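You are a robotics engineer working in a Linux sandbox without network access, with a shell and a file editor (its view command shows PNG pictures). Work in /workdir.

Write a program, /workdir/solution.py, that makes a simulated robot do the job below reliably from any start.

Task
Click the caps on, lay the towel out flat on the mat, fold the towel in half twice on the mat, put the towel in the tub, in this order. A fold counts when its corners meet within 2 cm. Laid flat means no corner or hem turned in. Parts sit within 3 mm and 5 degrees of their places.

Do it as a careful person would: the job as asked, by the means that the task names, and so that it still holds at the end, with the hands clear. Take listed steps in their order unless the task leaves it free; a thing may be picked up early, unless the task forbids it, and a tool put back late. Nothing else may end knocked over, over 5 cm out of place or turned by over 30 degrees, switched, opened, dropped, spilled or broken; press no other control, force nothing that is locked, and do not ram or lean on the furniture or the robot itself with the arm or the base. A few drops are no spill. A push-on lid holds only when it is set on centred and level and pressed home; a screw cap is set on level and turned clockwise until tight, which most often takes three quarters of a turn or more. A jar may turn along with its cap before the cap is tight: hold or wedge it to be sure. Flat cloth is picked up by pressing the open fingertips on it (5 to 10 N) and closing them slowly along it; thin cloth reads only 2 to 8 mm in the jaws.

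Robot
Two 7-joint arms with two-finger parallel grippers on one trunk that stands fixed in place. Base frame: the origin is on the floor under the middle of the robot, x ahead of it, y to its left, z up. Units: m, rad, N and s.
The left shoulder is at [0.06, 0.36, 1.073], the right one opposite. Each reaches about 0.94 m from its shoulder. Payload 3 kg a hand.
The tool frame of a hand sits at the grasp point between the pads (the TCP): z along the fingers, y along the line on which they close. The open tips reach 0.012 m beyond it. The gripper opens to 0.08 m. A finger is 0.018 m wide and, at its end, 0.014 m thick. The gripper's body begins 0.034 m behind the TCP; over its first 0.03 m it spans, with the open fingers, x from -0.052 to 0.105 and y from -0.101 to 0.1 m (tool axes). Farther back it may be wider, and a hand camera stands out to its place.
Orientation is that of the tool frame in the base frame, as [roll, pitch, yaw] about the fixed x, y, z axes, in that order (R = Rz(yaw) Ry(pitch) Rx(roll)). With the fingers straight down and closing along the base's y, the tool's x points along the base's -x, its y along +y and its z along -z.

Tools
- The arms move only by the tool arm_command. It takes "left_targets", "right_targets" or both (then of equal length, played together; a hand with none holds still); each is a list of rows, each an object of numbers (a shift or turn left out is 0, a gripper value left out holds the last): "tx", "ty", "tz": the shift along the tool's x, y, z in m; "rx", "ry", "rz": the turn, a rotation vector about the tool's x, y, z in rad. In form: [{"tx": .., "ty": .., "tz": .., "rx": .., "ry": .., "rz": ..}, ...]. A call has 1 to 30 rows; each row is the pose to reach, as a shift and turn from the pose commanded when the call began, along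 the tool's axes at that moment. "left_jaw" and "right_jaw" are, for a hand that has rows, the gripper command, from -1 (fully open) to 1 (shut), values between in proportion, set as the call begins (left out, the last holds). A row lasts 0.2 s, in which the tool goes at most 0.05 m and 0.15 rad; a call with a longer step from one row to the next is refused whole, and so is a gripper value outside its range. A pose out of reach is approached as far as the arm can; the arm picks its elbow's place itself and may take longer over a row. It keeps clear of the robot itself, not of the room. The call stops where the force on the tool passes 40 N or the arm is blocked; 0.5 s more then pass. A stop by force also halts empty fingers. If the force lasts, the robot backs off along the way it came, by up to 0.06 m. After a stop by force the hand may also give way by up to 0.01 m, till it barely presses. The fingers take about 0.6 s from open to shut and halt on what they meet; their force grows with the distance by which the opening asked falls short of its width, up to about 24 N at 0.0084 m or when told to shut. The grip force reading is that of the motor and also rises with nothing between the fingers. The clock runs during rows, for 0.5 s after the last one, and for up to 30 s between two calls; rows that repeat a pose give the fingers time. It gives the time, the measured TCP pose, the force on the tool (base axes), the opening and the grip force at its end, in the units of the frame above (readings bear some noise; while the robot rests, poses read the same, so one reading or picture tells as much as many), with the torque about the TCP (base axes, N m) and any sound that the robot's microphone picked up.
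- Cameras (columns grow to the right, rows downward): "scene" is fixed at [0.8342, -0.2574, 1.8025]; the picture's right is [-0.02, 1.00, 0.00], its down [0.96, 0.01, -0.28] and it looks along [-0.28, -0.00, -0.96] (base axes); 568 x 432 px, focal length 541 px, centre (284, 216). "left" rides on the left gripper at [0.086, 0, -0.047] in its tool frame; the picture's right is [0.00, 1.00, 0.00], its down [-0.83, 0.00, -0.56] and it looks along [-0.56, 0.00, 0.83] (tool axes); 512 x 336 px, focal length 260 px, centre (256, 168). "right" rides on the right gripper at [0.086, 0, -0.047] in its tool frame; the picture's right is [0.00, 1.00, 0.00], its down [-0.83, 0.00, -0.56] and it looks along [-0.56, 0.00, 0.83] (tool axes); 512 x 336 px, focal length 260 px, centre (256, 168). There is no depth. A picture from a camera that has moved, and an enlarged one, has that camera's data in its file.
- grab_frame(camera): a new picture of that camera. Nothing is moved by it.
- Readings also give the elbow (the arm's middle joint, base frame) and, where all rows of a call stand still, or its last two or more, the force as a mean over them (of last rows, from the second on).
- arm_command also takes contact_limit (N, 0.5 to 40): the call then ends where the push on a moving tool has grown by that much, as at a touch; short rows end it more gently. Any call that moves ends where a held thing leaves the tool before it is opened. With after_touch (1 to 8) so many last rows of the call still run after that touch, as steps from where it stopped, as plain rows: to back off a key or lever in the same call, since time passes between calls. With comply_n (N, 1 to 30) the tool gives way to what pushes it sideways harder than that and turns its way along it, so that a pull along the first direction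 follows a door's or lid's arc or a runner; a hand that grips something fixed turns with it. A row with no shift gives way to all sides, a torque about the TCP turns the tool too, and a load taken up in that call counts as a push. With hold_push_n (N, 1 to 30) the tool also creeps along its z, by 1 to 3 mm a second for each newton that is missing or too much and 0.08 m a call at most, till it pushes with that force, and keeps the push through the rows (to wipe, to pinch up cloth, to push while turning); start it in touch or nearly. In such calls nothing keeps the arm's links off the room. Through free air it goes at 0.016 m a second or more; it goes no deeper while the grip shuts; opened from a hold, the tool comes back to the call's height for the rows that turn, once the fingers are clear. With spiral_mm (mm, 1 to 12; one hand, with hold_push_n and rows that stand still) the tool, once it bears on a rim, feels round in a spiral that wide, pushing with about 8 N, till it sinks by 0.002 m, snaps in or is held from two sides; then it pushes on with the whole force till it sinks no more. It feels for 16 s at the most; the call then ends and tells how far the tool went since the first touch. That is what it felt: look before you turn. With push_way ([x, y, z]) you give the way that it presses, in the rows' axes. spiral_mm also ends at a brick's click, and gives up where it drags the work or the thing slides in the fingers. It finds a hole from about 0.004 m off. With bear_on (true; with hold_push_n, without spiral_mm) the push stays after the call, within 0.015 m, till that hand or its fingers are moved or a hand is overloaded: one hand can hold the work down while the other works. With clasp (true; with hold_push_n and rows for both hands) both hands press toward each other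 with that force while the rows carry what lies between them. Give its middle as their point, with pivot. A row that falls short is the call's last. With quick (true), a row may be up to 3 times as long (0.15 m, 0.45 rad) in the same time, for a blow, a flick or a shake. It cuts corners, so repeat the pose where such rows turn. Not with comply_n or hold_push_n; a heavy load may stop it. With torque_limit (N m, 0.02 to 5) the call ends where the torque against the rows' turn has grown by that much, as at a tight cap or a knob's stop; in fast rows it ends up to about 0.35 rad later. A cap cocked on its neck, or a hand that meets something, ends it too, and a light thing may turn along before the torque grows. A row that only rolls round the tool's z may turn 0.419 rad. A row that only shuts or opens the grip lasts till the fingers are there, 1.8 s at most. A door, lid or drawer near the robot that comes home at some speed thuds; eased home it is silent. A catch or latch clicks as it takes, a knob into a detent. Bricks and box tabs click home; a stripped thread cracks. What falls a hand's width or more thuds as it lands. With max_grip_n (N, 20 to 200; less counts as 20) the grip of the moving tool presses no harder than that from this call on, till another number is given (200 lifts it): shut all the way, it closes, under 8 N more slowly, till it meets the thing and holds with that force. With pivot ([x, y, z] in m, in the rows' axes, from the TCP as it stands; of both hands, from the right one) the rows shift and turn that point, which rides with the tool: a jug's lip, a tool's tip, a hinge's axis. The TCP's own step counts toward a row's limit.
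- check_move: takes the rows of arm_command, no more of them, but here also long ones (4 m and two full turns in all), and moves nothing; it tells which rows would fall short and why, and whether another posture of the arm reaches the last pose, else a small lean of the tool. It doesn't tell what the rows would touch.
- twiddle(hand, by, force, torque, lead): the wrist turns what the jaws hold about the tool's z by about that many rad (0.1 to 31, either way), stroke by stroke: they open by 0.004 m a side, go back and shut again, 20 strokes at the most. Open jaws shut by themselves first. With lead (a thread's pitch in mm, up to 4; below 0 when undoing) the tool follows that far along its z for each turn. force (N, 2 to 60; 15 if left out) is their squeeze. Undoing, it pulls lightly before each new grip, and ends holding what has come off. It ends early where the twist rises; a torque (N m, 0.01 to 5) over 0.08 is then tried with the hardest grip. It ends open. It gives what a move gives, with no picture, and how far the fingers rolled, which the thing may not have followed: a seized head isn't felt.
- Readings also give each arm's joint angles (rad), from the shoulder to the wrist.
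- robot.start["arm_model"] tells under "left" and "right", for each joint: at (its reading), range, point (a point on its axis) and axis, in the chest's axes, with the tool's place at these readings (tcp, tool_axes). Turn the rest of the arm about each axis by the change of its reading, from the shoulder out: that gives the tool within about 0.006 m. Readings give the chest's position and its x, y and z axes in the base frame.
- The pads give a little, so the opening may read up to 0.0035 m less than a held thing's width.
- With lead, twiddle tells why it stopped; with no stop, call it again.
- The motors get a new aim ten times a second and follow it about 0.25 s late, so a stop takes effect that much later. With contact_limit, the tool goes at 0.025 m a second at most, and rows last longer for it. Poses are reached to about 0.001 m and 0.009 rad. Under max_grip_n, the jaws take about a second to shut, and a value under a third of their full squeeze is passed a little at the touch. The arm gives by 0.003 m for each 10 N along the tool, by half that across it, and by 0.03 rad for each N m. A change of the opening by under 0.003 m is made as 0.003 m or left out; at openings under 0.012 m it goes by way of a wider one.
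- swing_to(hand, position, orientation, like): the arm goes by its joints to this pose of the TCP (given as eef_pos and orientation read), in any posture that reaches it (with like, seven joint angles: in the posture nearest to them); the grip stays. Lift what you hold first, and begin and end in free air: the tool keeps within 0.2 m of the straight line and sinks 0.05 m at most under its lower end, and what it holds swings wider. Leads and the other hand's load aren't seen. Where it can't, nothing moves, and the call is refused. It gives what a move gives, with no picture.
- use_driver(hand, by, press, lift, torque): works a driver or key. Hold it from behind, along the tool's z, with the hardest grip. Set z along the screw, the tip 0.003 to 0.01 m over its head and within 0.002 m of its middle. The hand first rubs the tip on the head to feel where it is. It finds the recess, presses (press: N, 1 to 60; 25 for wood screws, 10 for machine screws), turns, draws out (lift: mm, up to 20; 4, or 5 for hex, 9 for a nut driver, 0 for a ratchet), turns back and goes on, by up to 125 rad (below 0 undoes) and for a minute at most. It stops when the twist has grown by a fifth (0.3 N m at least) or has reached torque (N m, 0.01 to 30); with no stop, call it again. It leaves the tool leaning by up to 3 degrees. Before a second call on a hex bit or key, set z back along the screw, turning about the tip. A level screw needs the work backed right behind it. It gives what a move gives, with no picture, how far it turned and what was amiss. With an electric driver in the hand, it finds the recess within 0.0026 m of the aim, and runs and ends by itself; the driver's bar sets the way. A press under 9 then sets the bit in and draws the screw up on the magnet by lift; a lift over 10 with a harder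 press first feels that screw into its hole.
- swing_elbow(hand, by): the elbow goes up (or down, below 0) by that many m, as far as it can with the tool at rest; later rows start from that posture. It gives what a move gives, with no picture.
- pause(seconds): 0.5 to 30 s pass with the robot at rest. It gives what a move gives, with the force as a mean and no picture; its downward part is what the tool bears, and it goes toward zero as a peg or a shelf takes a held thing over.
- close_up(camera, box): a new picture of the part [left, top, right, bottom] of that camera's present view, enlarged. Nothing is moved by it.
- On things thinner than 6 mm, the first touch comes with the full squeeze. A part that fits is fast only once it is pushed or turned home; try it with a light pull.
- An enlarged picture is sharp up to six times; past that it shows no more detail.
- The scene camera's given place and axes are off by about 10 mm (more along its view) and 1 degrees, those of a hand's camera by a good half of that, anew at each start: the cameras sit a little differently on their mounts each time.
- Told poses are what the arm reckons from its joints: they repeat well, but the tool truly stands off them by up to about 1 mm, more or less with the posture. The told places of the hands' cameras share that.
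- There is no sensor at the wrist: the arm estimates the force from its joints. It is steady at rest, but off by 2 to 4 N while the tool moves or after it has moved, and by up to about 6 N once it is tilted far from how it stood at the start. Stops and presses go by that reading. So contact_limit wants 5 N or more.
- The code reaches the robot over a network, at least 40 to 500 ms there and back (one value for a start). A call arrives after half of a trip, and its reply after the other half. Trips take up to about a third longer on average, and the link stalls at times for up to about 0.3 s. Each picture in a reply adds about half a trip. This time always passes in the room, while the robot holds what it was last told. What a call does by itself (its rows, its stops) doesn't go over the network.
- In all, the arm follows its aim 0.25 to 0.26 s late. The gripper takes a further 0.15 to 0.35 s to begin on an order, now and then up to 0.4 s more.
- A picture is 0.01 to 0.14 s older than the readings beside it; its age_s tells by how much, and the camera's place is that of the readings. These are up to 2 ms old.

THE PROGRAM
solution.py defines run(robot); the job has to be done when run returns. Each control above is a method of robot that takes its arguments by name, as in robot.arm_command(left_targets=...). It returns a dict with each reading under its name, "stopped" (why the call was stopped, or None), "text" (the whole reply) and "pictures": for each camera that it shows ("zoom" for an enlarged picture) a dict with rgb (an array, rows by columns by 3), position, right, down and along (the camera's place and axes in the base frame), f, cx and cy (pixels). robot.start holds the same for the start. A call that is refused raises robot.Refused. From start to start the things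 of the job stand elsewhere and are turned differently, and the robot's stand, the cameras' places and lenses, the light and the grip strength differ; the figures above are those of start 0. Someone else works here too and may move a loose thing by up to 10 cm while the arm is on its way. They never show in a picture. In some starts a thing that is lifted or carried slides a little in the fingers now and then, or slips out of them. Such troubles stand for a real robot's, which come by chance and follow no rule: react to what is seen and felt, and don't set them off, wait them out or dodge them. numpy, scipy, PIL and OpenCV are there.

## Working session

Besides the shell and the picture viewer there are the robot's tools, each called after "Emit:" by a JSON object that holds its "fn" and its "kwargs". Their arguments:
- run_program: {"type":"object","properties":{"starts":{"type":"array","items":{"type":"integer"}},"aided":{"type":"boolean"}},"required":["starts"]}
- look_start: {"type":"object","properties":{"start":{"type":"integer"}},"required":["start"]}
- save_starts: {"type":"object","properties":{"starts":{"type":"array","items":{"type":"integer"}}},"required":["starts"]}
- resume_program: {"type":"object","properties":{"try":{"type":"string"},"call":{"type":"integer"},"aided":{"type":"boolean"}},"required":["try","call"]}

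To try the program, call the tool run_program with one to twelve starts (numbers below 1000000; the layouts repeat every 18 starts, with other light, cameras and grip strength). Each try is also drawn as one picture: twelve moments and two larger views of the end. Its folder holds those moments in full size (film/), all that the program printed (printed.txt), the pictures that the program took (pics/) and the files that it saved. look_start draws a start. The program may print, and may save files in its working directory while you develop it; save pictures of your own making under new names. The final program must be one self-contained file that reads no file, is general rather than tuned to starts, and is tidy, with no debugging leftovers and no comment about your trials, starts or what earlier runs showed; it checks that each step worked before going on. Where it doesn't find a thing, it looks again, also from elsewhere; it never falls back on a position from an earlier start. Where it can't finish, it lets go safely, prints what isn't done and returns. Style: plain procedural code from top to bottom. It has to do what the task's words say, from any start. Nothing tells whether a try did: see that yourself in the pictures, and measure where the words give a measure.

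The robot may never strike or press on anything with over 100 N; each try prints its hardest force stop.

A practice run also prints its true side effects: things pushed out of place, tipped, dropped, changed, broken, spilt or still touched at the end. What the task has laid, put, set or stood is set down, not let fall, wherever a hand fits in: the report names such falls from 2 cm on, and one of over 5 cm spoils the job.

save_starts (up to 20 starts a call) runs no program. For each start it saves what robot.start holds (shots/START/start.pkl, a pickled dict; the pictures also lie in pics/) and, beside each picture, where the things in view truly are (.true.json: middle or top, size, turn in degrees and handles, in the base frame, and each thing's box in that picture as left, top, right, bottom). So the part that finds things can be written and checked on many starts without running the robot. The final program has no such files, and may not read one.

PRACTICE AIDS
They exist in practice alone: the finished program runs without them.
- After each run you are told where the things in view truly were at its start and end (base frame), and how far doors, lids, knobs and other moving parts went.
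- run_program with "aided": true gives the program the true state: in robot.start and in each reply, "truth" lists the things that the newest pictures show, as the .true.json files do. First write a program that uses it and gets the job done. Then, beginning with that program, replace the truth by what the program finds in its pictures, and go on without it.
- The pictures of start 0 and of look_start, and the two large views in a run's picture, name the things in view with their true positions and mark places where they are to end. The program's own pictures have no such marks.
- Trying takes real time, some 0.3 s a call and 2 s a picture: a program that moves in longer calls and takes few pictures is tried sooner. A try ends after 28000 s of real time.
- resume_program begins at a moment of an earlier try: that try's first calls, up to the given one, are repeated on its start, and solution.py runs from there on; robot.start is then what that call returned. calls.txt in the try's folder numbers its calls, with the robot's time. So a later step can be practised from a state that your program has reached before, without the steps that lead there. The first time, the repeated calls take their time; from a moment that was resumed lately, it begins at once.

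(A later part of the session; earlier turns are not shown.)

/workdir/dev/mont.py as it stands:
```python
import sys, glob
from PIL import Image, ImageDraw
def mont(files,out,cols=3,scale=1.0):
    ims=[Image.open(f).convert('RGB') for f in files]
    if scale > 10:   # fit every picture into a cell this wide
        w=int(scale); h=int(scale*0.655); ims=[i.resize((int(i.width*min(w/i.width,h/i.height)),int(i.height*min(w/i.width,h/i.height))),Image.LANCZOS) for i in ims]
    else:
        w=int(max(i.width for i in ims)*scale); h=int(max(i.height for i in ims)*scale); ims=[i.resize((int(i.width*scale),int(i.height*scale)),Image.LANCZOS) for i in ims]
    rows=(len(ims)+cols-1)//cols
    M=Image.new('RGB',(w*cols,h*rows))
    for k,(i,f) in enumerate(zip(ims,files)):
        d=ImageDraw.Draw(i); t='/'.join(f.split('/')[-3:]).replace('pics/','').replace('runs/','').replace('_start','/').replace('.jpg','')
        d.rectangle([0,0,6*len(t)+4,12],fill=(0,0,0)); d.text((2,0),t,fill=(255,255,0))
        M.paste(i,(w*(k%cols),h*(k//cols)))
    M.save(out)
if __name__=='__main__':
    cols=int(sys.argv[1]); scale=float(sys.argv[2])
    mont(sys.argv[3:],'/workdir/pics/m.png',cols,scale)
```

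```bash
cd /workdir && cat > dev/lc.py <<'E'
import json,sys,numpy as np
np.set_printoptions(precision=3,suppress=True,linewidth=200)
L=[json.loads(l) for l in open(f'runs/{sys.argv[1]}/log.jsonl')]
side=sys.argv[2]
for n in range(int(sys.argv[3]),int(sys.argv[4])+1):
    e=L[n]; r=e['r']; kw={k:(v if not k.endswith('targets') else (len(v),np.round([v[-1].get(a,0) for a in ('tx','ty','tz')],4).tolist())) for k,v in e['kw'].items() if k not in ('like','position','orientation')}
    if side+'_eef_pos' not in r: print(n,e['call']); continue
    print(n,e['call'],'%.1f'%r['t'],kw,'\n    ',np.array(r[side+'_eef_pos']),'F',np.array(r[side+'_contact_force']),'T',np.array(r[side+'_torque']),'gap',r[side+'_finger_gap'],'q',np.array(r[side+'_joint angles']),(r.get('stopped') or '')[:50])
E
python3 dev/lc.py 089_start114 right 395 401; python3 dev/lc.py 089_start112 right 314 319; grep -c ODD runs/089_start*/notes.txt; grep ODD runs/089_start*/notes.txt | cut -c1-140
```

```text
395 grab_frame
396 arm_command 657.6 {'left_targets': (5, [-0.0102, 0.0007, 0.0995]), 'right_targets': (5, [-0.0002, 0.0023, 0.1006]), 'left_jaw': -0.17500000000000004, 'right_jaw': -0.17500000000000004} 
     [ 0.475 -0.525  0.774] F [ 0.1 -0.4  0. ] T [ 0.27  0.1  -0.01] gap 0.0465 q [-0.375  0.375 -0.002  2.541  0.009  0.227 -1.946] 
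397 arm_command 658.7 {'left_targets': (2, [-0.0022, 0.0004, 0.0137]), 'right_targets': (2, [0.0003, -0.0005, 0.0134])} 
     [ 0.477 -0.525  0.761] F [-1.  -1.1  0.9] T [0.28 0.01 0.13] gap 0.0465 q [-0.377  0.419  0.     2.524  0.007  0.199 -1.944] 
398 arm_command 660.0 {'left_targets': (3, [-0.0007, -0.0004, 0.0083]), 'right_targets': (3, [-0.0004, 0.0008, 0.0086])} 
     [ 0.476 -0.525  0.755] F [-2.1  0.8 11.1] T [ 0.13  0.14 -0.06] gap 0.0465 q [-0.374  0.438 -0.003  2.522  0.007  0.18  -1.936] 
399 arm_command 663.8 {'max_grip_n': 20, 'left_targets': (2, [0.0, 0.0, 0.0]), 'left_jaw': 1.0, 'right_targets': (2, [0.0, 0.0, 0.0]), 'right_jaw': 1.0} 
     [ 0.475 -0.525  0.755] F [-1.2  0.3 10.2] T [ 0.23  0.1  -0.02] gap 0.0024 q [-0.358  0.436 -0.017  2.522  0.     0.185 -1.922] 
400 arm_command 664.6 {'left_targets': (13, [0.0421, -0.1285, -0.1607]), 'right_targets': (13, [-0.0189, 0.1311, -0.1643])} 
     [ 0.475 -0.525  0.755] F [ 0.3 -0.1  4.1] T [0.39 0.08 0.03] gap 0.0024 q [-0.356  0.435 -0.017  2.524  0.     0.185 -1.92 ] stopped in row 1 (right hand): the force on the to
401 arm_command 666.7 {'left_targets': (6, [0.0143, -0.0344, -0.0321]), 'right_targets': (6, [-0.0395, 0.0361, -0.0351])} 
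     [ 0.44  -0.484  0.791] F [ 0.3 -0.6 -0.1] T [0.23 0.24 0.11] gap 0.0024 q [-0.33   0.251  0.012  2.7   -0.005  0.19  -1.862] 
314 arm_command 501.7 {'left_targets': (5, [-0.0101, -0.0008, 0.0998]), 'right_targets': (5, [-0.0003, 0.0019, 0.1004]), 'left_jaw': -0.17500000000000004, 'right_jaw': -0.17500000000000004} 
     [ 0.476 -0.514  0.774] F [-3.4  1.  -0.8] T [-0.08 -0.42  0.18] gap 0.0472 q [-0.356  0.37   0.002  2.55  -0.003  0.223 -1.904] 
315 arm_command 502.7 {'left_targets': (2, [-0.0008, -0.0, 0.0133]), 'right_targets': (2, [-0.0003, 0.0004, 0.0139])} 
     [ 0.475 -0.513  0.76 ] F [-3.1  1.2 -1.2] T [-0.1  -0.39  0.12] gap 0.0472 q [-0.353  0.414 -0.002  2.545 -0.012  0.176 -1.904] 
316 arm_command 503.9 {'left_targets': (3, [-0.0008, 0.0002, 0.0087]), 'right_targets': (3, [0.0004, -0.0005, 0.0085])} 
     [ 0.476 -0.514  0.755] F [-3.6  1.6  5.8] T [-0.2  -0.33  0.11] gap 0.0472 q [-0.36   0.433  0.002  2.532 -0.012  0.176 -1.906] 
317 arm_command 506.8 {'max_grip_n': 20, 'left_targets': (2, [0.0, 0.0, 0.0]), 'left_jaw': 1.0, 'right_targets': (2, [0.0, 0.0, 0.0]), 'right_jaw': 1.0} 
     [ 0.475 -0.514  0.755] F [-7.5  7.3 17.1] T [-0.36 -0.22 -0.03] gap 0.0022 q [-0.361  0.431  0.003  2.534 -0.009  0.178 -1.901] stopped in row 1 (right hand): the force on the to
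318 arm_command 508.3 {'max_grip_n': 20, 'left_targets': (2, [0.0, 0.0, 0.0]), 'left_jaw': 1.0, 'right_targets': (2, [0.0, 0.0, 0.0]), 'right_jaw': 1.0} 
     [ 0.475 -0.514  0.755] F [-3.6  1.3  3. ] T [-0.14 -0.36  0.06] gap 0.0025 q [-0.36   0.431  0.003  2.534 -0.01   0.178 -1.901] 
319 arm_command 511.8 {'left_targets': (14, [0.0335, -0.1436, -0.1622]), 'right_targets': (14, [-0.0119, 0.1309, -0.1642])} 
     [ 0.345 -0.5    0.918] F [-2.6  1.  -2. ] T [-0.04 -0.3   0.13] gap 0.0025 q [-0.414 -0.429 -0.052  2.967 -0.035  0.604 -2.053] 
runs/089_start108/notes.txt:3
runs/089_start109/notes.txt:5
runs/089_start110/notes.txt:4
runs/089_start111/notes.txt:4
runs/089_start112/notes.txt:8
runs/089_start113/notes.txt:3
runs/089_start114/notes.txt:11
runs/089_start115/notes.txt:2
runs/089_start118/notes.txt:3
runs/089_start120/notes.txt:3
runs/089_start123/notes.txt:5
runs/089_start124/notes.txt:4
runs/089_start108/notes.txt:[50 81s] ODD row 10 (right hand): it sank and bears again, or is held from tw 
runs/089_start108/notes.txt:[67 114s] ODD row 10 (right hand): it sank and bears again, or is held from tw 
runs/089_start108/notes.txt:[189 340s] ODD row 10 (right hand): the force on the tool passed its limit at 4 
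runs/089_start109/notes.txt:[33 50s] ODD row 9 (right hand): it sank and bears again, or is held from two 
runs/089_start109/notes.txt:[180 312s] ODD row 1 (right hand): the force on the tool passed its limit at 40 
runs/089_start109/notes.txt:[203 354s] ODD row 7 (left hand): the force on the tool passed its limit at 40  
runs/089_start109/notes.txt:[296 521s] ODD row 2 (left hand): the held thing left the tool; the commanded p 
runs/089_start109/notes.txt:[323 572s] ODD row 2 (left hand): the held thing left the tool; the commanded p 
runs/089_start110/notes.txt:[83 124s] ODD row 10 (right hand): it sank and bears again, or is held from tw 
runs/089_start110/notes.txt:[202 332s] ODD row 4 (left hand): the force on the tool passed its limit at 40  
runs/089_start110/notes.txt:[229 374s] ODD row 5 (right hand): the force on the tool passed its limit at 40 
runs/089_start110/notes.txt:[233 379s] ODD row 2 (right hand): the force on the tool passed its limit at 40 
runs/089_start111/notes.txt:[185 382s] ODD row 9 (right hand): the force on the tool passed its limit at 40 
runs/089_start111/notes.txt:[305 626s] ODD row 1 (right hand): the force on the tool passed its limit at 40 
runs/089_start111/notes.txt:[366 745s] ODD row 1 (right hand): the force on the tool passed its limit at 40 
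runs/089_start111/notes.txt:[395 804s] ODD row 6 (left hand): the force on the tool passed its limit at 40  
runs/089_start112/notes.txt:[164 280s] ODD row 1 (right hand): the force on the tool passed its limit at 40 
runs/089_start112/notes.txt:[170 290s] ODD row 2 (right hand): the force on the tool passed its limit at 40 
runs/089_start112/notes.txt:[190 324s] ODD row 6 (right hand): the force on the tool passed its limit at 40 
runs/089_start112/notes.txt:[231 379s] ODD row 2 (right hand): the force on the tool passed its limit at 40 
runs/089_start112/notes.txt:[260 423s] ODD row 4 (right hand): the force on the tool passed its limit at 40 
runs/089_start112/notes.txt:[287 463s] ODD row 7 (right hand): the force on the tool passed its limit at 40 
runs/089_start112/notes.txt:[292 470s] ODD row 1 (right hand): the force on the tool passed its limit at 40 
runs/089_start112/notes.txt:[317 504s] ODD row 1 (right hand): the force on the tool passed its limit at 40 
runs/089_start113/notes.txt:[168 310s] ODD row 1 (right hand): the force on the tool passed its limit at 40 
runs/089_start113/notes.txt:[174 320s] ODD row 3 (right hand): the force on the tool passed its limit at 40 
runs/089_start113/notes.txt:[223 404s] ODD row 1 (right hand): the force on the tool passed its limit at 40 
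runs/089_start114/notes.txt:[190 317s] ODD row 2 (right hand): the force on the tool passed its limit at 40 
runs/089_start114/notes.txt:[191 319s] ODD row 1 (right hand): the force on the tool passed its limit at 40 
runs/089_start114/notes.txt:[217 364s] ODD row 4 (right hand): the force on the tool passed its limit at 40 
runs/089_start114/notes.txt:[240 400s] ODD row 1 (right hand): the force on the tool passed its limit at 40 
runs/089_start114/notes.txt:[246 407s] ODD row 2 (right hand): the force on the tool passed its limit at 40 
runs/089_start114/notes.txt:[266 442s] ODD row 4 (right hand): the force on the tool passed its limit at 40 
runs/089_start114/notes.txt:[290 479s] ODD row 2 (right hand): the force on the tool passed its limit at 40 
runs/089_start114/notes.txt:[344 573s] ODD row 2 (right hand): the force on the tool passed its limit at 40 
runs/089_start114/notes.txt:[370 619s] ODD row 6 (right hand): the force on the tool passed its limit at 40 
runs/089_start114/notes.txt:[400 664s] ODD row 1 (right hand): the force on the tool passed its limit at 40 
runs/089_start114/notes.txt:[477 811s] ODD row 1 (right hand): the force on the tool passed its limit at 40 
runs/089_start115/notes.txt:[413 846s] ODD row 4 (right hand): the force on the tool passed its limit at 40 
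runs/089_start115/notes.txt:[419 855s] ODD row 1 (right hand): the force on the tool passed its limit at 40 
runs/089_start118/notes.txt:[81 118s] ODD row 10 (right hand): it sank and bears again, or is held from tw 
runs/089_start118/notes.txt:[157 261s] ODD row 8 (right hand): the force on the tool passed its limit at 40 
runs/089_start118/notes.txt:[214 351s] ODD  ['left hand out of reach, approached as far as the arm can: row 3 (row 3: the arm is stret
runs/089_start120/notes.txt:[65 96s] ODD row 10 (right hand): it sank and bears again, or is held from tw 
runs/089_start120/notes.txt:[83 124s] ODD row 10 (right hand): it sank and bears again, or is held from tw 
runs/089_start120/notes.txt:[164 269s] ODD row 7 (right hand): the force on the tool passed its limit at 40 
runs/089_start123/notes.txt:[91 160s] ODD row 10 (right hand): it sank and bears again, or is held from tw 
runs/089_start123/notes.txt:[174 340s] ODD  ['left hand out of reach, approached as far as the arm can: row 3 (row 3: the arm would me
runs/089_start123/notes.txt:[271 557s] ODD row 1 (right hand): the force on the tool passed its limit at 40 
runs/089_start123/notes.txt:[324 654s] ODD row 8 (right hand): the force on the tool passed its limit at 40 
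runs/089_start123/notes.txt:[350 699s] ODD row 1 (right hand): the force on the tool passed its limit at 40 
runs/089_start124/notes.txt:[33 54s] ODD row 10 (right hand): it sank and bears again, or is held from tw 
runs/089_start124/notes.txt:[51 84s] ODD row 10 (right hand): it sank and bears again, or is held from tw 
runs/089_start124/notes.txt:[68 112s] ODD row 10 (right hand): it sank and bears again, or is held from tw 
runs/089_start124/notes.txt:[187 350s] ODD row 5 (right hand): the force on the tool passed its limit at 40 
```

```bash
cd /workdir && for s in 108 109 110 113 118 120 123 124; do echo "== $s"; grep -E "FOLD1|FOLD2|scooped MAX|scooped [lr]|TUB|END|release|PACKET|hung|laid|\] tub " runs/089_start$s/notes.txt | sed -n '/FOLD2/,$p' | cut -c1-120; done
```

```text
== 108
[299 539s] FOLD2 MAX15 -149,-30,10 -155,-36,5 -144,-33,3 -147,-23,2
[300 539s] tub [-0.1   0.32] -0.01733 ([-0.1    0.326])
[310 565s] scooped l z5.7 F7.0 gap11.5 
[310 565s] scooped r z5.5 F1.8 gap3.1 
[310 565s] scooped MAX14 -152,-27,9 -153,-36,4 -144,-32,3 -147,-23,2
[326 593s] tub [-0.1    0.319] -0.01322 ([-0.1    0.326])
[336 616s] scooped l z5.4 F7.0 gap4.2 
[336 616s] scooped r z5.4 F3.1 gap3.6 
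[336 616s] scooped MAX15 -154,-23,10 -152,-36,5 -145,-33,3 -147,-23,2
[337 621s] hung MAX30 -156,240,79 -154,244,59 -167,258,57 -165,259,59
[338 625s] laid MAX17 -160,260,13 -156,244,8 -166,248,6 -165,259,5
[346 641s] tub [-0.1    0.318] -0.01562 ([-0.1    0.326])
[349 645s] TUB 0.1513 0.1561 0.9385 0.08657
[349 645s] TUB MAX16 -160,260,13 -156,245,8 -166,248,6 -165,259,5
[350 648s] END MAX16 -160,260,13 -156,245,8 -166,248,6 -165,259,5
== 109
[286 501s] FOLD2 MAX16 -143,-33,13 -149,-36,6 -148,-27,5 -150,-22,3
[287 501s] tub [-0.1    0.321] 0.001095 ([-0.1    0.325])
[298 526s] scooped l z5.9 F0.2 gap10.4 
[298 526s] scooped r z7.0 F1.7 gap4.0 
[298 526s] scooped MAX13 -146,-27,13 -148,-35,7 -148,-27,5 -150,-22,4
[314 552s] tub [-0.101  0.32 ] -0.000316 ([-0.1    0.325])
[325 578s] scooped l z5.6 F-0.4 gap4.0 
[325 578s] scooped r z8.0 F3.1 gap4.3 
[325 578s] scooped MAX16 -152,-21,13 -149,-36,6 -147,-29,4 -150,-22,3
[326 582s] hung MAX31 -169,239,80 -168,250,60 -165,252,62 -167,262,58
[327 588s] laid MAX17 -165,260,16 -161,245,8 -168,257,8 -165,258,6
[335 603s] tub [-0.1    0.321] 0.00185 ([-0.1    0.325])
[338 607s] TUB 0.1522 0.1562 0.9428 0.08341
[338 607s] TUB MAX17 -165,260,17 -162,245,8 -168,256,8 -165,258,6
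[339 610s] END MAX17 -165,260,17 -162,245,8 -168,256,8 -165,258,6
== 110
[398 648s] FOLD2 MAX15 -148,-32,15 -154,-35,5 -152,-26,4 -147,-23,2
[399 648s] tub [-0.1    0.319] -0.007381 ([-0.1    0.325])
[409 671s] scooped l z5.7 F1.5 gap3.9 
[409 671s] scooped r z5.6 F0.4 gap3.1 
[409 671s] scooped MAX14 -147,-27,15 -147,-37,5 -148,-32,3 -147,-24,2
[410 675s] hung MAX37 -157,242,78 -150,257,59 -170,271,59 -161,268,57
[411 680s] laid MAX21 -164,259,18 -156,245,11 -176,251,6 -169,261,5
[419 694s] tub [-0.1    0.323] 0.003846 ([-0.1    0.325])
[422 698s] TUB 0.158 0.16 0.9146 0.08438
[422 698s] TUB MAX21 -163,260,17 -156,246,11 -176,252,6 -169,262,5
[423 700s] END MAX21 -163,260,17 -156,246,11 -176,252,6 -169,262,5
== 113
[278 510s] FOLD2 MAX11 -143,-33,8 -151,-34,6 -146,-31,3 -146,-25,2
[279 510s] tub [-0.1    0.319] 0.0008914 ([-0.1    0.326])
[289 535s] scooped l z4.9 F7.2 gap4.6 
[289 535s] scooped r z5.5 F5.8 gap10.1 
[289 535s] scooped MAX12 -151,-27,9 -150,-36,5 -145,-33,3 -146,-25,2
[305 563s] tub [-0.1   0.32] 0.002159 ([-0.1    0.326])
[315 590s] scooped l z5.0 F5.2 gap3.8 
[315 590s] scooped r z6.0 F4.9 gap9.0 
[315 590s] scooped MAX11 -151,-26,8 -150,-36,4 -145,-34,3 -146,-25,2
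[331 618s] tub [-0.1   0.32] 0.0007216 ([-0.1    0.326])
[341 643s] scooped l z5.3 F2.7 gap4.2 
[341 643s] scooped r z7.0 F8.1 gap6.4 
[341 643s] scooped MAX13 -152,-25,7 -149,-38,4 -144,-35,2 -146,-25,2
[342 647s] hung MAX30 -164,246,81 -165,253,61 -170,268,61 -164,268,60
[343 651s] laid MAX18 -162,261,11 -155,245,6 -162,248,5 -160,261,5
[351 669s] tub [-0.1    0.321] 0.001112 ()
[354 673s] TUB 0.1516 0.1595 0.945 0.08647
[354 673s] TUB MAX17 -161,261,11 -155,245,6 -162,248,5 -160,261,5
[355 676s] END MAX17 -161,261,11 -155,245,6 -162,248,5 -160,261,5
== 118
[264 437s] FOLD2 MAX14 -148,-30,6 -150,-35,3 -144,-32,2 -145,-21,2
[265 437s] tub [-0.099  0.32 ] 0.002701 ([-0.1    0.326])
[275 459s] scooped l z5.3 F3.1 gap4.4 
[275 459s] scooped r z7.7 F8.2 gap4.4 
[275 459s] scooped MAX12 -148,-25,6 -144,-34,5 -144,-32,3 -145,-22,2
[276 463s] hung MAX25 -157,259,78 -153,270,60 -162,275,59 -157,275,62
[277 467s] laid MAX22 -167,263,7 -152,247,9 -164,254,7 -160,264,5
[285 481s] tub [-0.099  0.32 ] -0.0002082 ([-0.1    0.326])
[288 485s] TUB 0.1532 0.1574 0.9225 0.08905
[288 485s] TUB MAX22 -166,263,7 -151,246,9 -163,253,7 -159,263,5
[289 487s] END MAX22 -166,263,7 -151,246,9 -163,253,7 -159,263,5
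== 120
[277 452s] FOLD2 MAX14 -145,-33,8 -151,-34,4 -148,-29,3 -142,-23,2
[278 452s] tub [-0.099  0.321] 0.01451 ([-0.1    0.324])
[288 474s] scooped l z5.7 F5.4 gap4.8 
[288 474s] scooped r z6.5 F4.8 gap4.4 
[288 474s] scooped MAX14 -147,-35,8 -152,-34,4 -148,-30,3 -142,-23,2
[289 478s] hung MAX18 -164,253,61 -165,266,58 -167,271,59 -164,271,62
[290 482s] laid MAX24 -161,246,10 -159,246,5 -162,250,5 -162,270,5
[300 498s] tub [-0.099  0.32 ] 0.006207 ([-0.1    0.324])
[304 503s] TUB 0.1532 0.1532 0.9226 0.08554
[304 503s] TUB MAX23 -161,247,11 -159,246,5 -162,250,5 -161,269,5
[305 506s] END MAX23 -161,247,11 -159,246,5 -162,250,5 -161,269,5
== 123
[409 816s] FOLD2 MAX20 -155,-31,19 -150,-21,2 -156,-29,3 -157,-33,4
[410 816s] tub [-0.1    0.319] 0.0009559 ([-0.099  0.325])
[420 843s] scooped l z6.8 F7.7 gap6.6 
[420 843s] scooped r z5.8 F4.0 gap7.5 
[420 843s] scooped MAX18 -157,-23,19 -150,-21,2 -156,-28,3 -156,-32,4
[421 848s] hung MAX37 -155,245,71 -152,280,59 -156,272,55 -150,269,58
[422 851s] laid MAX30 -160,260,21 -149,271,5 -152,258,5 -134,259,5
[430 868s] tub [-0.1    0.318] -0.00181 ([-0.099  0.325])
[433 872s] TUB 0.1575 0.1604 0.8935 0.09501
[433 872s] TUB MAX29 -156,257,21 -146,269,5 -148,256,5 -131,257,5
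[434 875s] END MAX29 -156,257,21 -146,269,5 -148,256,5 -131,257,5
== 124
[267 501s] FOLD2 MAX12 -146,-30,12 -154,-34,4 -148,-29,4 -147,-26,2
[268 501s] tub [-0.101  0.321] -0.006542 ([-0.099  0.327])
[278 528s] scooped l z5.9 F4.5 gap6.4 
[278 528s] scooped r z6.8 F5.9 gap7.7 
[278 528s] scooped MAX11 -150,-25,11 -151,-35,5 -148,-29,4 -147,-26,2
[279 532s] hung MAX40 -156,245,75 -160,260,55 -167,275,58 -164,282,61
[280 538s] laid MAX38 -156,261,15 -155,247,5 -167,259,7 -170,282,6
[288 558s] tub [-0.1    0.321] -0.002695 ([-0.099  0.327])
[291 563s] TUB 0.1583 0.1592 0.9035 0.09226
[291 563s] TUB MAX37 -157,262,15 -156,248,5 -168,259,7 -171,282,6
[292 566s] END MAX37 -157,262,15 -156,248,5 -168,259,7 -171,282,6
```

```bash
cd /workdir && python3 dev/mont.py 4 400 $(for s in 108 118 120 124; do ls runs/089_start$s/s*_packet.jpg | tail -1; done) $(for s in 108 118 120 124; do ls runs/089_start$s/s*_tub.jpg | tail -1; done); ls runs/089_start124 runs/089_start124/pics | tail -30
```

```text
237_right.json
237_right.png
240_right.json
240_right.png
247_left.json
247_left.png
248_right.json
248_right.png
266_right.json
266_right.png
269_right.json
269_right.png
272_right.json
272_right.png
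276_zoom.json
276_zoom.png
283_zoom.json
283_zoom.png
304_right.json
304_right.png
308_right.json
308_right.png
311_right.json
311_right.png
312_left.json
312_left.png
334_left.json
334_left.png
337_left.json
337_left.png
```

View /workdir/pics/m.png

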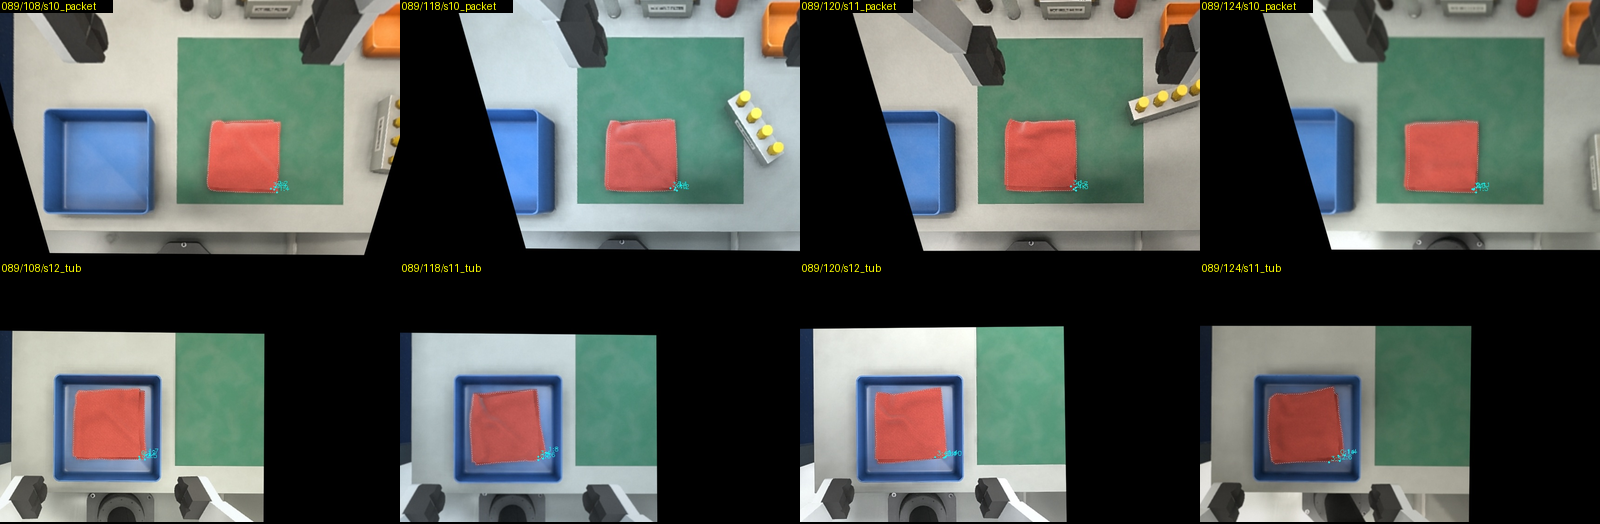

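```bash
cd /workdir && for v in 1 3 4 5 6 7 8 9; do echo "=== v$v"; grep -A1 -E "^def (put_in_tub|tub_ways|gather|scoop)" dev/d_fold_v$v.py | cut -c1-200; grep -A1 TUB_WAY dev/d_fold_v$v.py | head -2 | cut -c1-200; done; for f in dev/x1[0-5].py dev/z[3-9].py; do echo "## $f"; head -c 420 $f; echo; done; ls runs | sed 's/_start.*//' | uniq -c | tail -32 | tr '\n' ' '
```

```text
=== v1
def put_in_tub(corner):
    """Take the folded towel by its four corners and lay it into the tub; tells whether the hand did so."""
=== v3
def tub_ways(middle, span, angle):
    """Ways from grips on the crease up and over the tub (to the sixth pose), and down into it away from the robot."""
--
def gather_crease(ways, tucks, outward):
    """Set one finger of each hand on the folded towel and turn its crease up against it with the other."""
--
def put_in_tub(outline):
    """Take the folded towel by both ends of its last crease and lay it into the tub; tells whether the hands did so."""
=== v4
def tub_ways(middle, span, angle):
    """Ways from grips on the hems up and over the tub (to the sixth pose), and down into it toward the robot."""
--
def gather_hems(ways, tucks, outward):
    """Set one finger of each hand on the folded towel and turn its hems up against it with the other."""
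--
def put_in_tub(outline):
    """Take the folded towel by both ends of its near hems and lay it into the tub; tells whether the hands did so."""
=== v5
def tub_ways(poses, angle):
    """Ways on which hands ({side: pose}) lift the near edge, draw the towel over the tub's far rim and lay it in."""
--
def put_in_tub(outline):
    """Take the folded towel by both ends of its near edge and lay it into the tub; tells whether the hands did so."""
=== v6
def tub_ways(near, far):
    """Ways from grips on the standing crease up beside the tub (to the fourth pose), and over its rim down into it."""
--
def put_in_tub(outline):
    """Take the folded towel by its last crease, which still stands up, and lay it into the tub; tells whether the hands did so."""
=== v7
def tub_ways(near, far):
    """Ways from grips on the last crease up beside the tub (to the fourth pose), and over its rim down into it."""
--
def gather_crease(poses, tucks, outward):
    """Set one finger of each hand on the folded towel and draw its crease up against it with the other."""
--
def put_in_tub(outline):
    """Take the folded towel by both ends of its last crease and lay it into the tub; tells whether the hands did so."""
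=== v8
def tub_ways(near, far):
    """Ways from grips on the last crease up above the tub (to the fourth pose), and over its rim down into it."""
--
def gather_crease(poses, tucks, outward):
    """Set one finger of each hand on the folded towel and draw its crease up against it with the other."""
--
def put_in_tub(outline):
    """Take the folded towel by both ends of its last crease and lay it into the tub; tells whether the hands did so."""
TUB_WAY = ((-0.06, 0.19), (-0.06, 0.16), (-0.085, 0.15), (-0.085, 0.14), (-0.03, 0.105), (0.01, 0.06), (0.04, 0.02),
           (0.058, 0.012))
=== v9
def tub_ways(near, far):
    """Ways from grips on the last crease up above the tub (to the fourth pose), and over its rim down into it."""
--
def gather_crease(poses, tucks, outward):
    """Set one finger of each hand on the folded towel and draw its crease up against it with the other."""
--
def put_in_tub(outline):
    """Take the folded towel by both ends of its last crease and lay it into the tub; tells whether the hands did so."""
TUB_WAY = ((-0.06, 0.19), (-0.06, 0.16), (-0.085, 0.15), (-0.085, 0.14), (-0.03, 0.105), (0.01, 0.06), (0.04, 0.02),
           (0.058, 0.012))
## dev/x10.py
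CASES = [(0.047, -0.005, 0.005), (0.047, 0.007, -0.005), (0.051, 0.007, 0.0065)]
def job():
    gap, dl, dr = CASES[variant()]
    look('right'); C = true_corners()[:, :2]; grips = {}
    for side, d in zip(SIDES, (dl, dr)):
        E = C[np.argsort(C[:, 1] * INWARD[side])[:2]]; E = E[np.argsort(E[:, 0])]; along = unit(E[1] - E[0])
        pose = raised(pose_of(side), -0.12)
        pose[:2] += (d - (pose[:2] - E.mea
## dev/x11.py
RIM = ((-0.135, 0.19), (-0.13, 0.15), (-0.07, 0.105), (-0.02, 0.055), (0.02, 0.025), (0.055, 0.014))
DIRECT = ((-0.07, 0.2), (-0.07, 0.135), (-0.025, 0.10), (0.015, 0.055), (0.04, 0.02), (0.055, 0.014))
def job():
    W.pull = 0.035; W.depth = 0.002; W.tubway = RIM; W.rise = 0.001; W.tilt = 0.1; W.gaps = (0.034, 0.024, 0.014); W.deep = 0.024; W.peeks = True
    look('right'); C = true_corners()[:, :2]
    ends = name
## dev/x12.py
HEAD = ((-0.06, 0.19), (-0.06, 0.16), (-0.085, 0.15), (-0.085, 0.14))
PATHS = [((-0.05, 0.12), (0.04, 0.02), (0.058, 0.012)), ((-0.03, 0.105), (0.01, 0.06), (0.04, 0.02), (0.058, 0.012)),
         ((-0.065, 0.12), (0.02, 0.014), (0.058, 0.012)), ((-0.075, 0.125), (0.0, 0.02), (0.02, 0.008), (0.06, 0.008))]
def job():
    W.rise = 0.001; W.tilt = 0.1; W.peeks = False; W.k, W.gaps, W.deep = [(0.55, (0.042, 0.028, 0.014
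## dev/x13.py
def zs(tag):
    C = true_corners(); say(tag, ((C[:, 2] - TABLE) * 1000).round(), ((C[0, :2] - W.mat) * 1000).round())
def job():
    W.cap = 1e9
    xy, inward = tcorner(0); zs('start')
    def at(d, closing): return low_poses('right', xy + d * inward, closing, (0.0, 0.2, -0.2), 0.0)[0]
    def done(pose, tag):
        show(tag, 'right'); zs('pressed'); move({'right': raised(pose, 0.05)}); call('pause', seconds=1); 
## dev/x14.py
def job():
    see_tub(); W.towel = W.mat + [0.12, 0.33]
    for k in range(2):
        outline = see_towel()
        clean = [c for c in corners_of(outline) if c.square > 0.4 and is_smooth(c.xy, 0.045)]
        found = tucked_corners(outline); snap('heap', W.view, outline, [c.xy for c in found[:1]])
        say('clean', [c.square for c in clean], 'tucked', len(found), found[:1]); own()
        if clean or not found:
## dev/x15.py
def params(v):
    W.v = v; W.deadline = 1e9; W.cap = 250
old_next = next_hang
def flap(tag):
    C = true_corners(); held = pose_of('left')[:2]
    k = np.linalg.norm(C[:, :2] - held, axis=1).argmax(); say(tag, 'k%d' % k, ((C[k] - [*W.mat, TABLE]) * 1000).round(), 'dist %d' % (1000 * np.linalg.norm(C[k, :2] - held)))
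def next_hang(outline, last):
    n = number()
    for attempt in range(4 if last == 'one' and n < 3
## dev/z3.py
def meet(tag):
    if not thing('towel'): return say(tag, 'unseen')
    C = true_corners(); own(tag)
    say('   dist', [int(1000 * np.linalg.norm(C[i] - C[j])) for i, j in itertools.combinations(range(4), 2)])
def side_view(tag, side, xy, yaw=0.0, d=0.25, half=0.12):
    travel(side, looking(side, xy, yaw, d, 0.7), 0.08); peek(tag, side, xy, half)
def jaws(sides, gap, **o):
    for _ in range(3):
        if not stan
## dev/z4.py
def meet(tag):
    if not thing('towel'): return say(tag, 'unseen')
    C = true_corners(); own(tag)
    say('   dist', [int(1000 * np.linalg.norm(C[i] - C[j])) for i, j in itertools.combinations(range(4), 2)])
def side_view(tag, side, xy, yaw=0.0, d=0.25, half=0.12):
    travel(side, looking(side, xy, yaw, d, 0.7), 0.08); peek(tag, side, xy, half)
def jaws(sides, gap, **o):
    for _ in range(3):
        if not stan
## dev/z5.py
def job():
    W.towel = W.mat
    outline = see_towel(); frame = frame_of(outline); meet('flat')
    frame = lift_fold(frame); keep()
    frame = pull_top(frame); keep()
    side_view('fold1', 'right', W.towel, 0.3, 0.35, 0.16)
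def run(robot):
    resume_begin(robot, '022_start0')
    guarded(job)

## dev/z6.py
def two_layer(tag, xy, closing, gap, lean, depth, tilt=0.0, layers=2, side='right', yaw=None):
    yaw = heading(closing) - np.pi / 2 if yaw is None else yaw
    pose = pose_at(xy, TOUCH + 0.005 * abs(lean) + 0.0012 * (layers - 1), yaw, lean * toward(yaw) + tilt * unit(closing))
    travel(side, pose, gap, 0.82, 0, 0.02)
    bear_down({side: pose}, depth); show(tag + ' down', side); say('   torque', np.array(W.now[si
## dev/z7.py
def job():
    M = W.mat; y = np.array([0, 1.0]); R = 'right'
    p = scoop(R, M + [-0.014, -0.149], y)
    at = lambda yy, z, t=0.0: pose_at((p[0], M[1] + yy), TOUCH + z, p[3], -t * y)
    y0 = p[1] - M[1]; y1 = -y0 + 0.005
    move({R: [at(y0 + 0.01, 0.05), at(y0 + 0.05, 0.10, 0.3), at(0.0, 0.115, 0.5), at(0.06, 0.085, 0.5), at(y1 - 0.01, 0.04, 0.45)]}, step=0.02, rest=1)
    peek('over', R, M, 0.3); meet('over')
 
## dev/z8.py
def corner_to_tub(xy, inward):
    R = 'right'; T = np.array([0.54, 0.073])
    yaw = wrap(heading(inward), np.pi)
    p = pose_at(xy, TOUCH, yaw); say('room', room(R, p, 0.08))
    q = pose_at(xy - 0.03 * inward, TOUCH - 0.0015, yaw)
    travel(R, q, 0.08, 0.82, 0, 0.03)
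    bear_down({R: q}, 0.002); show('mat', R); z = pose_of(R)[2]
    move({R: raised(pose_of(R), 0.006)}); move({R: [pose_at(xy - 0.02 * inward, z +
## dev/z9.py
def scene_peek(tag, xy, half):
    view = corrected(W.robot.start['pictures']['scene'], 'scene')
    px = project(view, [[xy[0] + a, xy[1] + b, 0.745] for a in (-half, half) for b in (-half, half)])
    r = call('close_up', camera='scene', box=[int(v) for v in (*px.min(0), *px.max(0))])
    NPIC[0] += 1; cv2.imwrite('s%02d_%s.jpg' % (NPIC[0], tag), r['pictures']['zoom']['rgb'][..., ::-1])
def layers():
    "true corn
      1 056       1 057       1 058       1 059       1 060       1 061      12 062       1 063      12 064       1 065      12 066      12 067       1 068       1 069       1 070       1 071       1 072       1 073       1 074       1 075       1 076       1 077       1 078       1 079      12 080       1 081       1 082      12 084      12 086      12 087      10 088      12 089 
```

```bash
cd /workdir && ls -la --time-style=+%H:%M dev/d_fold_v*.py dev/x*.py | awk '{print $6,$7}' | sort | tr '\n' ' '; echo; for r in runs/0[3-7]*; do n=${r:5:3}; if [ "$n" != "$last" ]; then echo -n "$n $(stat -c %y $r | cut -c12-16) "; fi; last=$n; done; echo; sed -n '/^def tub_ways/,/^def lies_in\|^def do_the/p' dev/d_fold_v5.py | head -70; cat dev/x12.py
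```

```text
00:46 dev/d_fold_v4.py 00:47 dev/x9.py 02:03 dev/d_fold_v5.py 03:22 dev/x10.py 03:26 dev/d_fold_v6.py 03:26 dev/x11.py 03:43 dev/x12.py 03:56 dev/d_fold_v7.py 04:41 dev/x13.py 04:56 dev/x14.py 05:10 dev/d_fold_v8.py 05:43 dev/d_fold_v9.py 05:43 dev/x15.py 12:57 dev/x1.py 13:07 dev/x2.py 13:12 dev/x3.py 13:16 dev/x4.py 13:22 dev/x5.py 13:29 dev/x6.py 13:39 dev/x7.py 14:00 dev/x8.py 20:45 dev/d_fold_v1.py 22:56 dev/d_fold_v2.py 23:47 dev/d_fold_v3.py 
030 17:39 031 17:41 032 17:42 033 17:46 034 17:54 035 17:59 036 18:01 037 18:04 038 18:10 039 18:13 040 18:17 041 18:23 042 18:24 043 18:26 044 18:38 045 19:02 046 19:37 047 19:58 048 20:27 049 21:09 050 21:42 051 21:46 052 21:47 053 21:47 054 21:52 055 21:55 056 21:58 057 22:08 058 22:20 059 22:27 060 22:39 061 22:54 062 23:28 063 23:40 064 00:14 065 01:04 066 01:47 067 02:40 068 03:17 069 03:19 070 03:20 071 03:21 072 03:22 073 03:23 074 03:24 075 03:25 076 03:32 077 03:42 078 03:46 079 03:49 
def tub_ways(poses, angle):
    """Ways on which hands ({side: pose}) lift the near edge, draw the towel over the tub's far rim and lay it in."""
    tub, yaw, _ = W.things["tub"]
    edge = poses["left"][:2] - W.dgrip[0] * toward(angle) - 0.07 * left_of(toward(angle))
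    steps = [(edge + by * toward(angle), up, 0.0) for by, up in ((0.0, 0.0), (0.015, 0.05), (0.06, 0.13), (0.09, 0.2))]
    steps += [(tub + x * toward(yaw), up, yaw - angle) for x, up in ((W.tubway[0][0], 0.2), *W.tubway)]
    return {side: np.array([within_reach(side, pose_at(xy + spin @ (pose[:2] - edge), pose[2] + up, pose[3] + turn, spin @ pose[4:]))
                            for xy, up, turn in steps for spin in [np.array([toward(turn), left_of(toward(turn))]).T]])
            for side, pose in poses.items()}


def packet_poses(left, right, leans):
    """Poses for pinching across the four corners and on the crease at the other end of the near edge."""
    along = unit(left - right)
    inward = unit(along - left_of(along))
    places = {"left": (left - W.dgrip[0] * left_of(along) - (0.005 + W.shrink) * along, -along, 0.003), "right": (right + W.bite * inward, inward, 0.0)}
    return {side: pose_at(xy, TOUCH + rise + 0.005 * lean, in_yaw_range(side, xy, heading(way)), lean * way)
            for (side, (xy, way, rise)), lean in zip(places.items(), leans)}


def put_in_tub(outline):
    """Take the folded towel by both ends of its near edge and lay it into the tub; tells whether the hands did so."""
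    ends = named(frame_of(outline))
    left, right = ends["left"][0], ends["right"][0]
    along, angle = unit(left - right), heading(left - right) - np.pi / 2
    see_tub()
    ways, tucks = roomiest(tub_ways(packet_poses(left, right, leans), angle) for leans in W.leans)
    corner = SimpleNamespace(xy=right, inward=toward(angle + np.pi / 4))
    grips = {"left": SimpleNamespace(pose=ways["left"][0], gap=W.dgrip[1]),
             "right": SimpleNamespace(pose=ways["right"][0], gap=0.08, across=True, corner=corner)}
    if not pinch("right", grips["right"], tucks["right"]):
        return False
    meet('A'); peek('A', 'right', right + 0.03, 0.06)
    travel("left", grips["left"].pose, grips["left"].gap, 0.86, tucks["left"], 0.05)
    outline, _ = towel_in([towel_view("left")]); snap('D', W.view, outline, [grips["left"].pose[:2]])
    if outline is not None:
        offsets = outline - grips["left"].pose[:2]
        shift = np.max(offsets[abs(offsets @ left_of(along)) < 0.015] @ along, initial=-0.02) - 0.005
        grips["left"].pose[:2] += shift * along; say('shift', shift)
    if not pinch_ridges({"left": grips["left"]}):
        let_go(*SIDES)
        return False
    meet('D')
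    ways = tub_ways({side: grip.pose for side, grip in grips.items()}, angle)
    if not carry({side: way[1:5] for side, way in ways.items()}, step=0.025, rest=2):
        return False
    meet('over'); shot('over')
    W.towel = W.things["tub"][0]
    if not carry({side: way[5:] for side, way in ways.items()}, step=0.015):
        return False
    meet('in'); shot('in')
    set_jaws(SIDES, 0.028, max_grip_n=200)
    draw_back(0.07)
    return True


def see_in_tub():
    """The outline of the towel in the tub, seen from straight above, or None."""
    park("right")
    poses = np.array([looking("left", W.things["tub"][0], yaw, 0.34, 0.0) for yaw in (-np.pi, -np.pi / 2, 0.0)])
    travel("left", poses[np.argmax(room("left", poses, 0.08) > 0.02)], 0.08)
    view = look("left"); W.view = view
    return towel_in([bench_map(view, red(view), TABLE + 0.007)])[0]
HEAD = ((-0.06, 0.19), (-0.06, 0.16), (-0.085, 0.15), (-0.085, 0.14))
PATHS = [((-0.05, 0.12), (0.04, 0.02), (0.058, 0.012)), ((-0.03, 0.105), (0.01, 0.06), (0.04, 0.02), (0.058, 0.012)),
         ((-0.065, 0.12), (0.02, 0.014), (0.058, 0.012)), ((-0.075, 0.125), (0.0, 0.02), (0.02, 0.008), (0.06, 0.008))]
def job():
    W.rise = 0.001; W.tilt = 0.1; W.peeks = False; W.k, W.gaps, W.deep = [(0.55, (0.042, 0.028, 0.014), 0.024), (0.3, (0.042, 0.028, 0.014), 0.02)][variant()]
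    outline = pickle.load(open('/workdir/runs/076_start0/FOLD25.pkl', 'rb'))[0]
    near, far = named(frame_of(outline))["left"]
    ahead = unit(far - near); outward = left_of(ahead)
    grip = near + 0.01 * ahead - W.deep * outward, far - 0.01 * ahead - W.deep * outward
    W.tubway = HEAD + PATHS[0]
    ways, tucks = roomiest([tub_ways(*grip)])
    gather_crease({side: way[0] for side, way in ways.items()}, tucks, outward)
    carry({side: way[1:4] for side, way in ways.items()}, step=0.025, rest=2); meet('hung')
    for k, step in ((2, 0.02), (1, 0.02), (3, 0.02), (2, 0.04)):
        W.tubway = HEAD + PATHS[k]; ways = tub_ways(*grip)
        carry({side: way[4:7] for side, way in ways.items()}, step=0.02)
        carry({side: way[7:] for side, way in ways.items()}, step=step); meet('laid %d %.2f' % (k, step))
        if (k, step) != (2, 0.04): carry({side: [raised(way[-1], 0.07) - pose_at((0, 0.03), 0), way[4]] for side, way in ways.items()}, step=0.03, rest=2)
    set_jaws(SIDES, 0.02, max_grip_n=200)
    W.towel = W.things["tub"][0]
    draw_back(0.07); meet('free')
def run(robot):
    resume_begin(robot, '076_start0')
    guarded(job)
```

```bash
cd /workdir && for r in runs/06[4567]_*; do if grep -q -E "\] (A|D|over|in|TUB|hung|laid|scooped) " $r/notes.txt 2>/dev/null; then echo "== $r"; sed -n '/FOLD2/,$p' $r/notes.txt | grep -E "FOLD2|\] (A|D|over|in|TUB|hung|laid|scooped|pinch|ridge) " | cut -c1-100 | head -9; fi; done | head -120
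```

```text
== runs/064_start1
[170 295s] FOLD2 (0.1521,0.1642,0.9028)
[170 295s] FOLD2 MAX16 -124,-20,7 -121,-25,5 -137,-28,4 -136,-22,2
[183 317s] scooped l z7.6 F6.6 gap10.8 
[183 317s] scooped r z7.9 F5.6 gap2.0 
[184 317s] scooped MAX33 -105,-11,16 -105,-14,13 -129,-21,2 -135,-15,2
[186 322s] over MAX234 -50,254,211 -50,251,207 -22,244,5 -49,445,76
[187 326s] in MAX207 -145,255,33 -145,253,30 -29,247,5 -47,435,15
[196 341s] TUB (0.165,0.201,0.7872)
[196 341s] TUB MAX213 -165,259,13 -159,257,12 -30,247,5 -45,435,11
== runs/064_start12
[172 335s] FOLD2 (0.1549,0.1558,0.9129)
[172 335s] FOLD2 MAX19 -150,-17,4 -133,-12,5 -132,-24,2 -137,-17,2
[185 363s] scooped l z7.7 F3.4 gap0.0 
[185 363s] scooped r z7.1 F5.4 gap3.2 
[186 363s] scooped MAX23 -117,-16,6 -118,-2,4 -127,-22,2 -137,-16,2
[205 400s] pinch R [-2. -1.] 0 lean0.0 l z5.4 F7.4 gap2.2 
== runs/064_start13
[425 742s] FOLD2 (0.186,0.188,0.7563)
[425 742s] FOLD2 MAX116 -50,-62,2 -20,-10,2 -136,-7,9 -136,-2,10
[438 764s] scooped l z7.0 F10.2 gap0.0 
[438 764s] scooped r z4.9 F0.3 gap0.0 
[439 764s] scooped MAX116 -51,-61,2 -20,-10,2 -136,-12,2 -136,4,2
[458 794s] pinch R [-5. -1.] 0 lean0.0 l z5.8 F7.7 gap2.4 
== runs/064_start14
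[194 387s] FOLD2 (0.157,0.164,0.8872)
[194 387s] FOLD2 MAX27 -158,-14,13 -149,-28,2 -166,-7,3 -156,-10,2
[207 414s] scooped l z7.0 F3.2 gap2.5 
[207 414s] scooped r z5.5 F3.3 gap2.4 
[208 414s] scooped MAX29 -129,-12,15 -130,-18,12 -156,-8,3 -154,-9,2
[210 420s] over MAX188 -53,260,215 -53,254,211 -59,243,27 -52,359,64
[211 425s] in MAX136 -146,260,34 -146,253,31 -55,243,27 -86,373,7
[220 443s] TUB (0.1463,0.2139,0.8247)
[220 443s] TUB MAX137 -160,258,19 -157,259,7 -55,243,26 -86,373,7
== runs/064_start2
[207 374s] FOLD2 (0.1671,0.1965,0.7555)
[207 374s] FOLD2 MAX72 -127,1,11 -126,-15,16 -197,-7,6 -167,10,2
[221 397s] pinch R [-2.  3.] 0 lean0.2 l z6.3 F7.5 gap1.3 
== runs/064_start4
== runs/064_start5
[284 480s] FOLD2 (0.1529,0.1553,0.9289)
[284 480s] FOLD2 MAX18 -146,-36,3 -148,-28,6 -145,-18,2 -143,-32,2
[297 504s] scooped l z6.4 F0.8 gap2.8 
[297 504s] scooped r z6.2 F21.4 gap3.1 
[298 504s] scooped MAX38 -116,-27,17 -119,-21,32 -142,-17,2 -117,-24,13
[300 509s] over MAX230 -50,249,212 -51,254,228 -73,414,64 -51,252,209
[301 513s] in MAX171 -146,248,34 -146,254,51 -73,401,5 -146,251,31
[310 526s] TUB (0.1514,0.1743,0.9066)
[310 526s] TUB MAX181 -166,247,7 -175,258,11 -72,401,5 -165,245,6
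== runs/064_start6
== runs/065_start12
[49 351s] FOLD2 (0.187,0.1993,0.6756)
[49 351s] FOLD2 MAX144 -144,-68,2 -21,-117,12 -3,-47,2 -147,-58,4
[57 365s] pinch X [4. 8.] 0 lean0.0 r z3.1 F3.9 gap3.6 
[58 366s] A MAX140 -141,-71,14 -21,-118,10 -3,-47,2 -132,-58,14
[66 379s] pinch R [0. 0.] 0 lean0.3 l z3.8 F6.5 gap0.7 
[72 388s] pinch R [0. 0.] 4 lean0.3 l z3.8 F1.2 gap0.0 STOP
[78 402s] pinch R [0. 0.] 8 lean0.3 l z3.7 F7.2 gap0.7 
== runs/066_start0
[182 317s] FOLD2 (0.15,0.151,0.9452)
[182 317s] FOLD2 MAX17 -151,-66,7 -149,-72,3 -143,-68,3 -151,-55,2
[191 330s] pinch X [3. 2.] 0 lean0.0 r z5.4 F3.1 gap3.4 
[192 331s] A MAX25 -146,-65,24 -145,-66,28 -142,-69,12 -151,-55,6
[200 343s] ridge 2.5 l z7.3 F4.0 gap4.8 
[200 343s] D MAX24 -146,-65,24 -145,-66,27 -142,-69,11 -151,-55,6
[201 349s] over MAX217 21,272,220 22,271,223 26,287,6 -11,389,96
[204 354s] in MAX227 -172,272,37 -172,271,41 45,327,4 -52,338,5
[215 371s] TUB (0.183,0.2513,0.6655)
== runs/066_start1
[172 292s] FOLD2 (0.15,0.1531,0.9054)
[172 292s] FOLD2 MAX17 -143,-69,5 -143,-72,3 -140,-68,2 -143,-55,2
[180 304s] pinch X [1. 2.] 0 lean0.0 r z4.8 F4.3 gap4.1 
[182 306s] A MAX23 -128,-52,14 -144,-65,26 -143,-65,3 -140,-57,5
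[190 317s] ridge 2.5 l z5.9 F4.8 gap4.0 
[190 317s] D MAX24 -127,-52,15 -142,-66,26 -144,-64,3 -140,-57,5
[191 323s] over MAX212 32,273,208 16,262,219 14,264,197 -7,415,74
[194 328s] in MAX207 -161,274,27 -178,264,38 -178,262,15 -17,391,5
[205 343s] TUB (0.1654,0.1734,0.8357)
== runs/066_start11
== runs/066_start12
== runs/066_start13
[257 453s] FOLD2 (0.153,0.158,0.9129)
[257 453s] FOLD2 MAX41 -155,-68,10 -154,-73,9 -153,-69,7 -157,-32,2
[265 467s] pinch X [3. 5.] 0 lean0.1 r z4.0 F3.3 gap4.2 
[267 469s] A MAX49 -146,-63,40 -148,-70,33 -147,-73,15 -156,-33,2
[275 479s] ridge 2.5 l z6.2 F4.8 gap9.8 
[275 479s] D MAX50 -146,-63,40 -148,-71,33 -145,-74,15 -157,-32,2
[276 485s] over MAX178 -32,271,236 -35,263,228 -31,259,211 -19,413,133
[279 489s] in MAX173 -172,270,55 -175,263,47 -171,259,30 -96,412,7
[290 503s] TUB (0.1565,0.1585,0.8233)
== runs/066_start14
[190 385s] FOLD2 (0.154,0.1547,0.9252)
[190 385s] FOLD2 MAX17 -153,-64,8 -148,-71,3 -149,-68,2 -151,-54,3
[198 402s] pinch X [1. 4.] 0 lean0.0 r z1.5 F0.5 gap5.6 
[200 404s] A MAX33 -143,-62,44 -146,-62,22 -142,-59,11 -135,-50,21
[208 418s] ridge 2.5 l z6.8 F8.3 gap2.5 
[208 418s] D MAX32 -140,-64,44 -146,-62,23 -142,-59,12 -135,-50,22
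[209 424s] over MAX39 -26,268,244 -35,264,216 -31,266,205 -23,275,215
[212 430s] in MAX38 -167,269,62 -174,265,35 -170,267,24 -162,276,34
[223 451s] TUB (0.1495,0.1562,0.9161)
== runs/066_start16
[198 343s] FOLD2 (0.1503,0.1517,0.9366)
[198 343s] FOLD2 MAX14 -144,-70,12 -144,-73,7 -141,-68,5 -144,-59,5
[206 359s] pinch X [-0.  3.] 0 lean0.1 r z5.9 F5.4 gap4.2 
[208 362s] A MAX23 -143,-72,23 -145,-72,19 -145,-69,7 -144,-58,4
[216 373s] ridge 2.5 l z5.8 F6.3 gap4.9 
[216 373s] D MAX25 -144,-73,24 -146,-72,19 -146,-70,8 -144,-58,4
[217 379s] over MAX192 12,268,220 10,269,212 13,271,200 -5,409,90
[220 384s] in MAX215 -179,268,38 -180,269,30 -177,271,19 -56,443,54
[231 404s] TUB (0.1361,0.2225,0.7283)
== runs/066_start17
[176 347s] FOLD2 (0.1505,0.1573,0.9436)
[176 347s] FOLD2 MAX28 -140,-73,13 -147,-74,3 -143,-71,2 -147,-48,2
[184 362s] pinch X [-1.  1.] 0 lean0.0 r z1.2 F0.1 gap4.7 
[186 365s] A MAX35 -142,-69,32 -138,-65,15 -137,-62,9 -127,-47,9
[194 379s] ridge 2.5 l z6.5 F4.9 gap2.9 
[194 379s] D MAX35 -143,-69,33 -139,-65,15 -138,-63,9 -128,-47,9
[195 385s] over MAX223 19,257,225 23,261,208 24,263,201 -16,428,86
[198 390s] in MAX177 -174,256,44 -169,260,27 -168,262,21 -115,421,13
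[209 404s] TUB (0.1423,0.189,0.7663)
```

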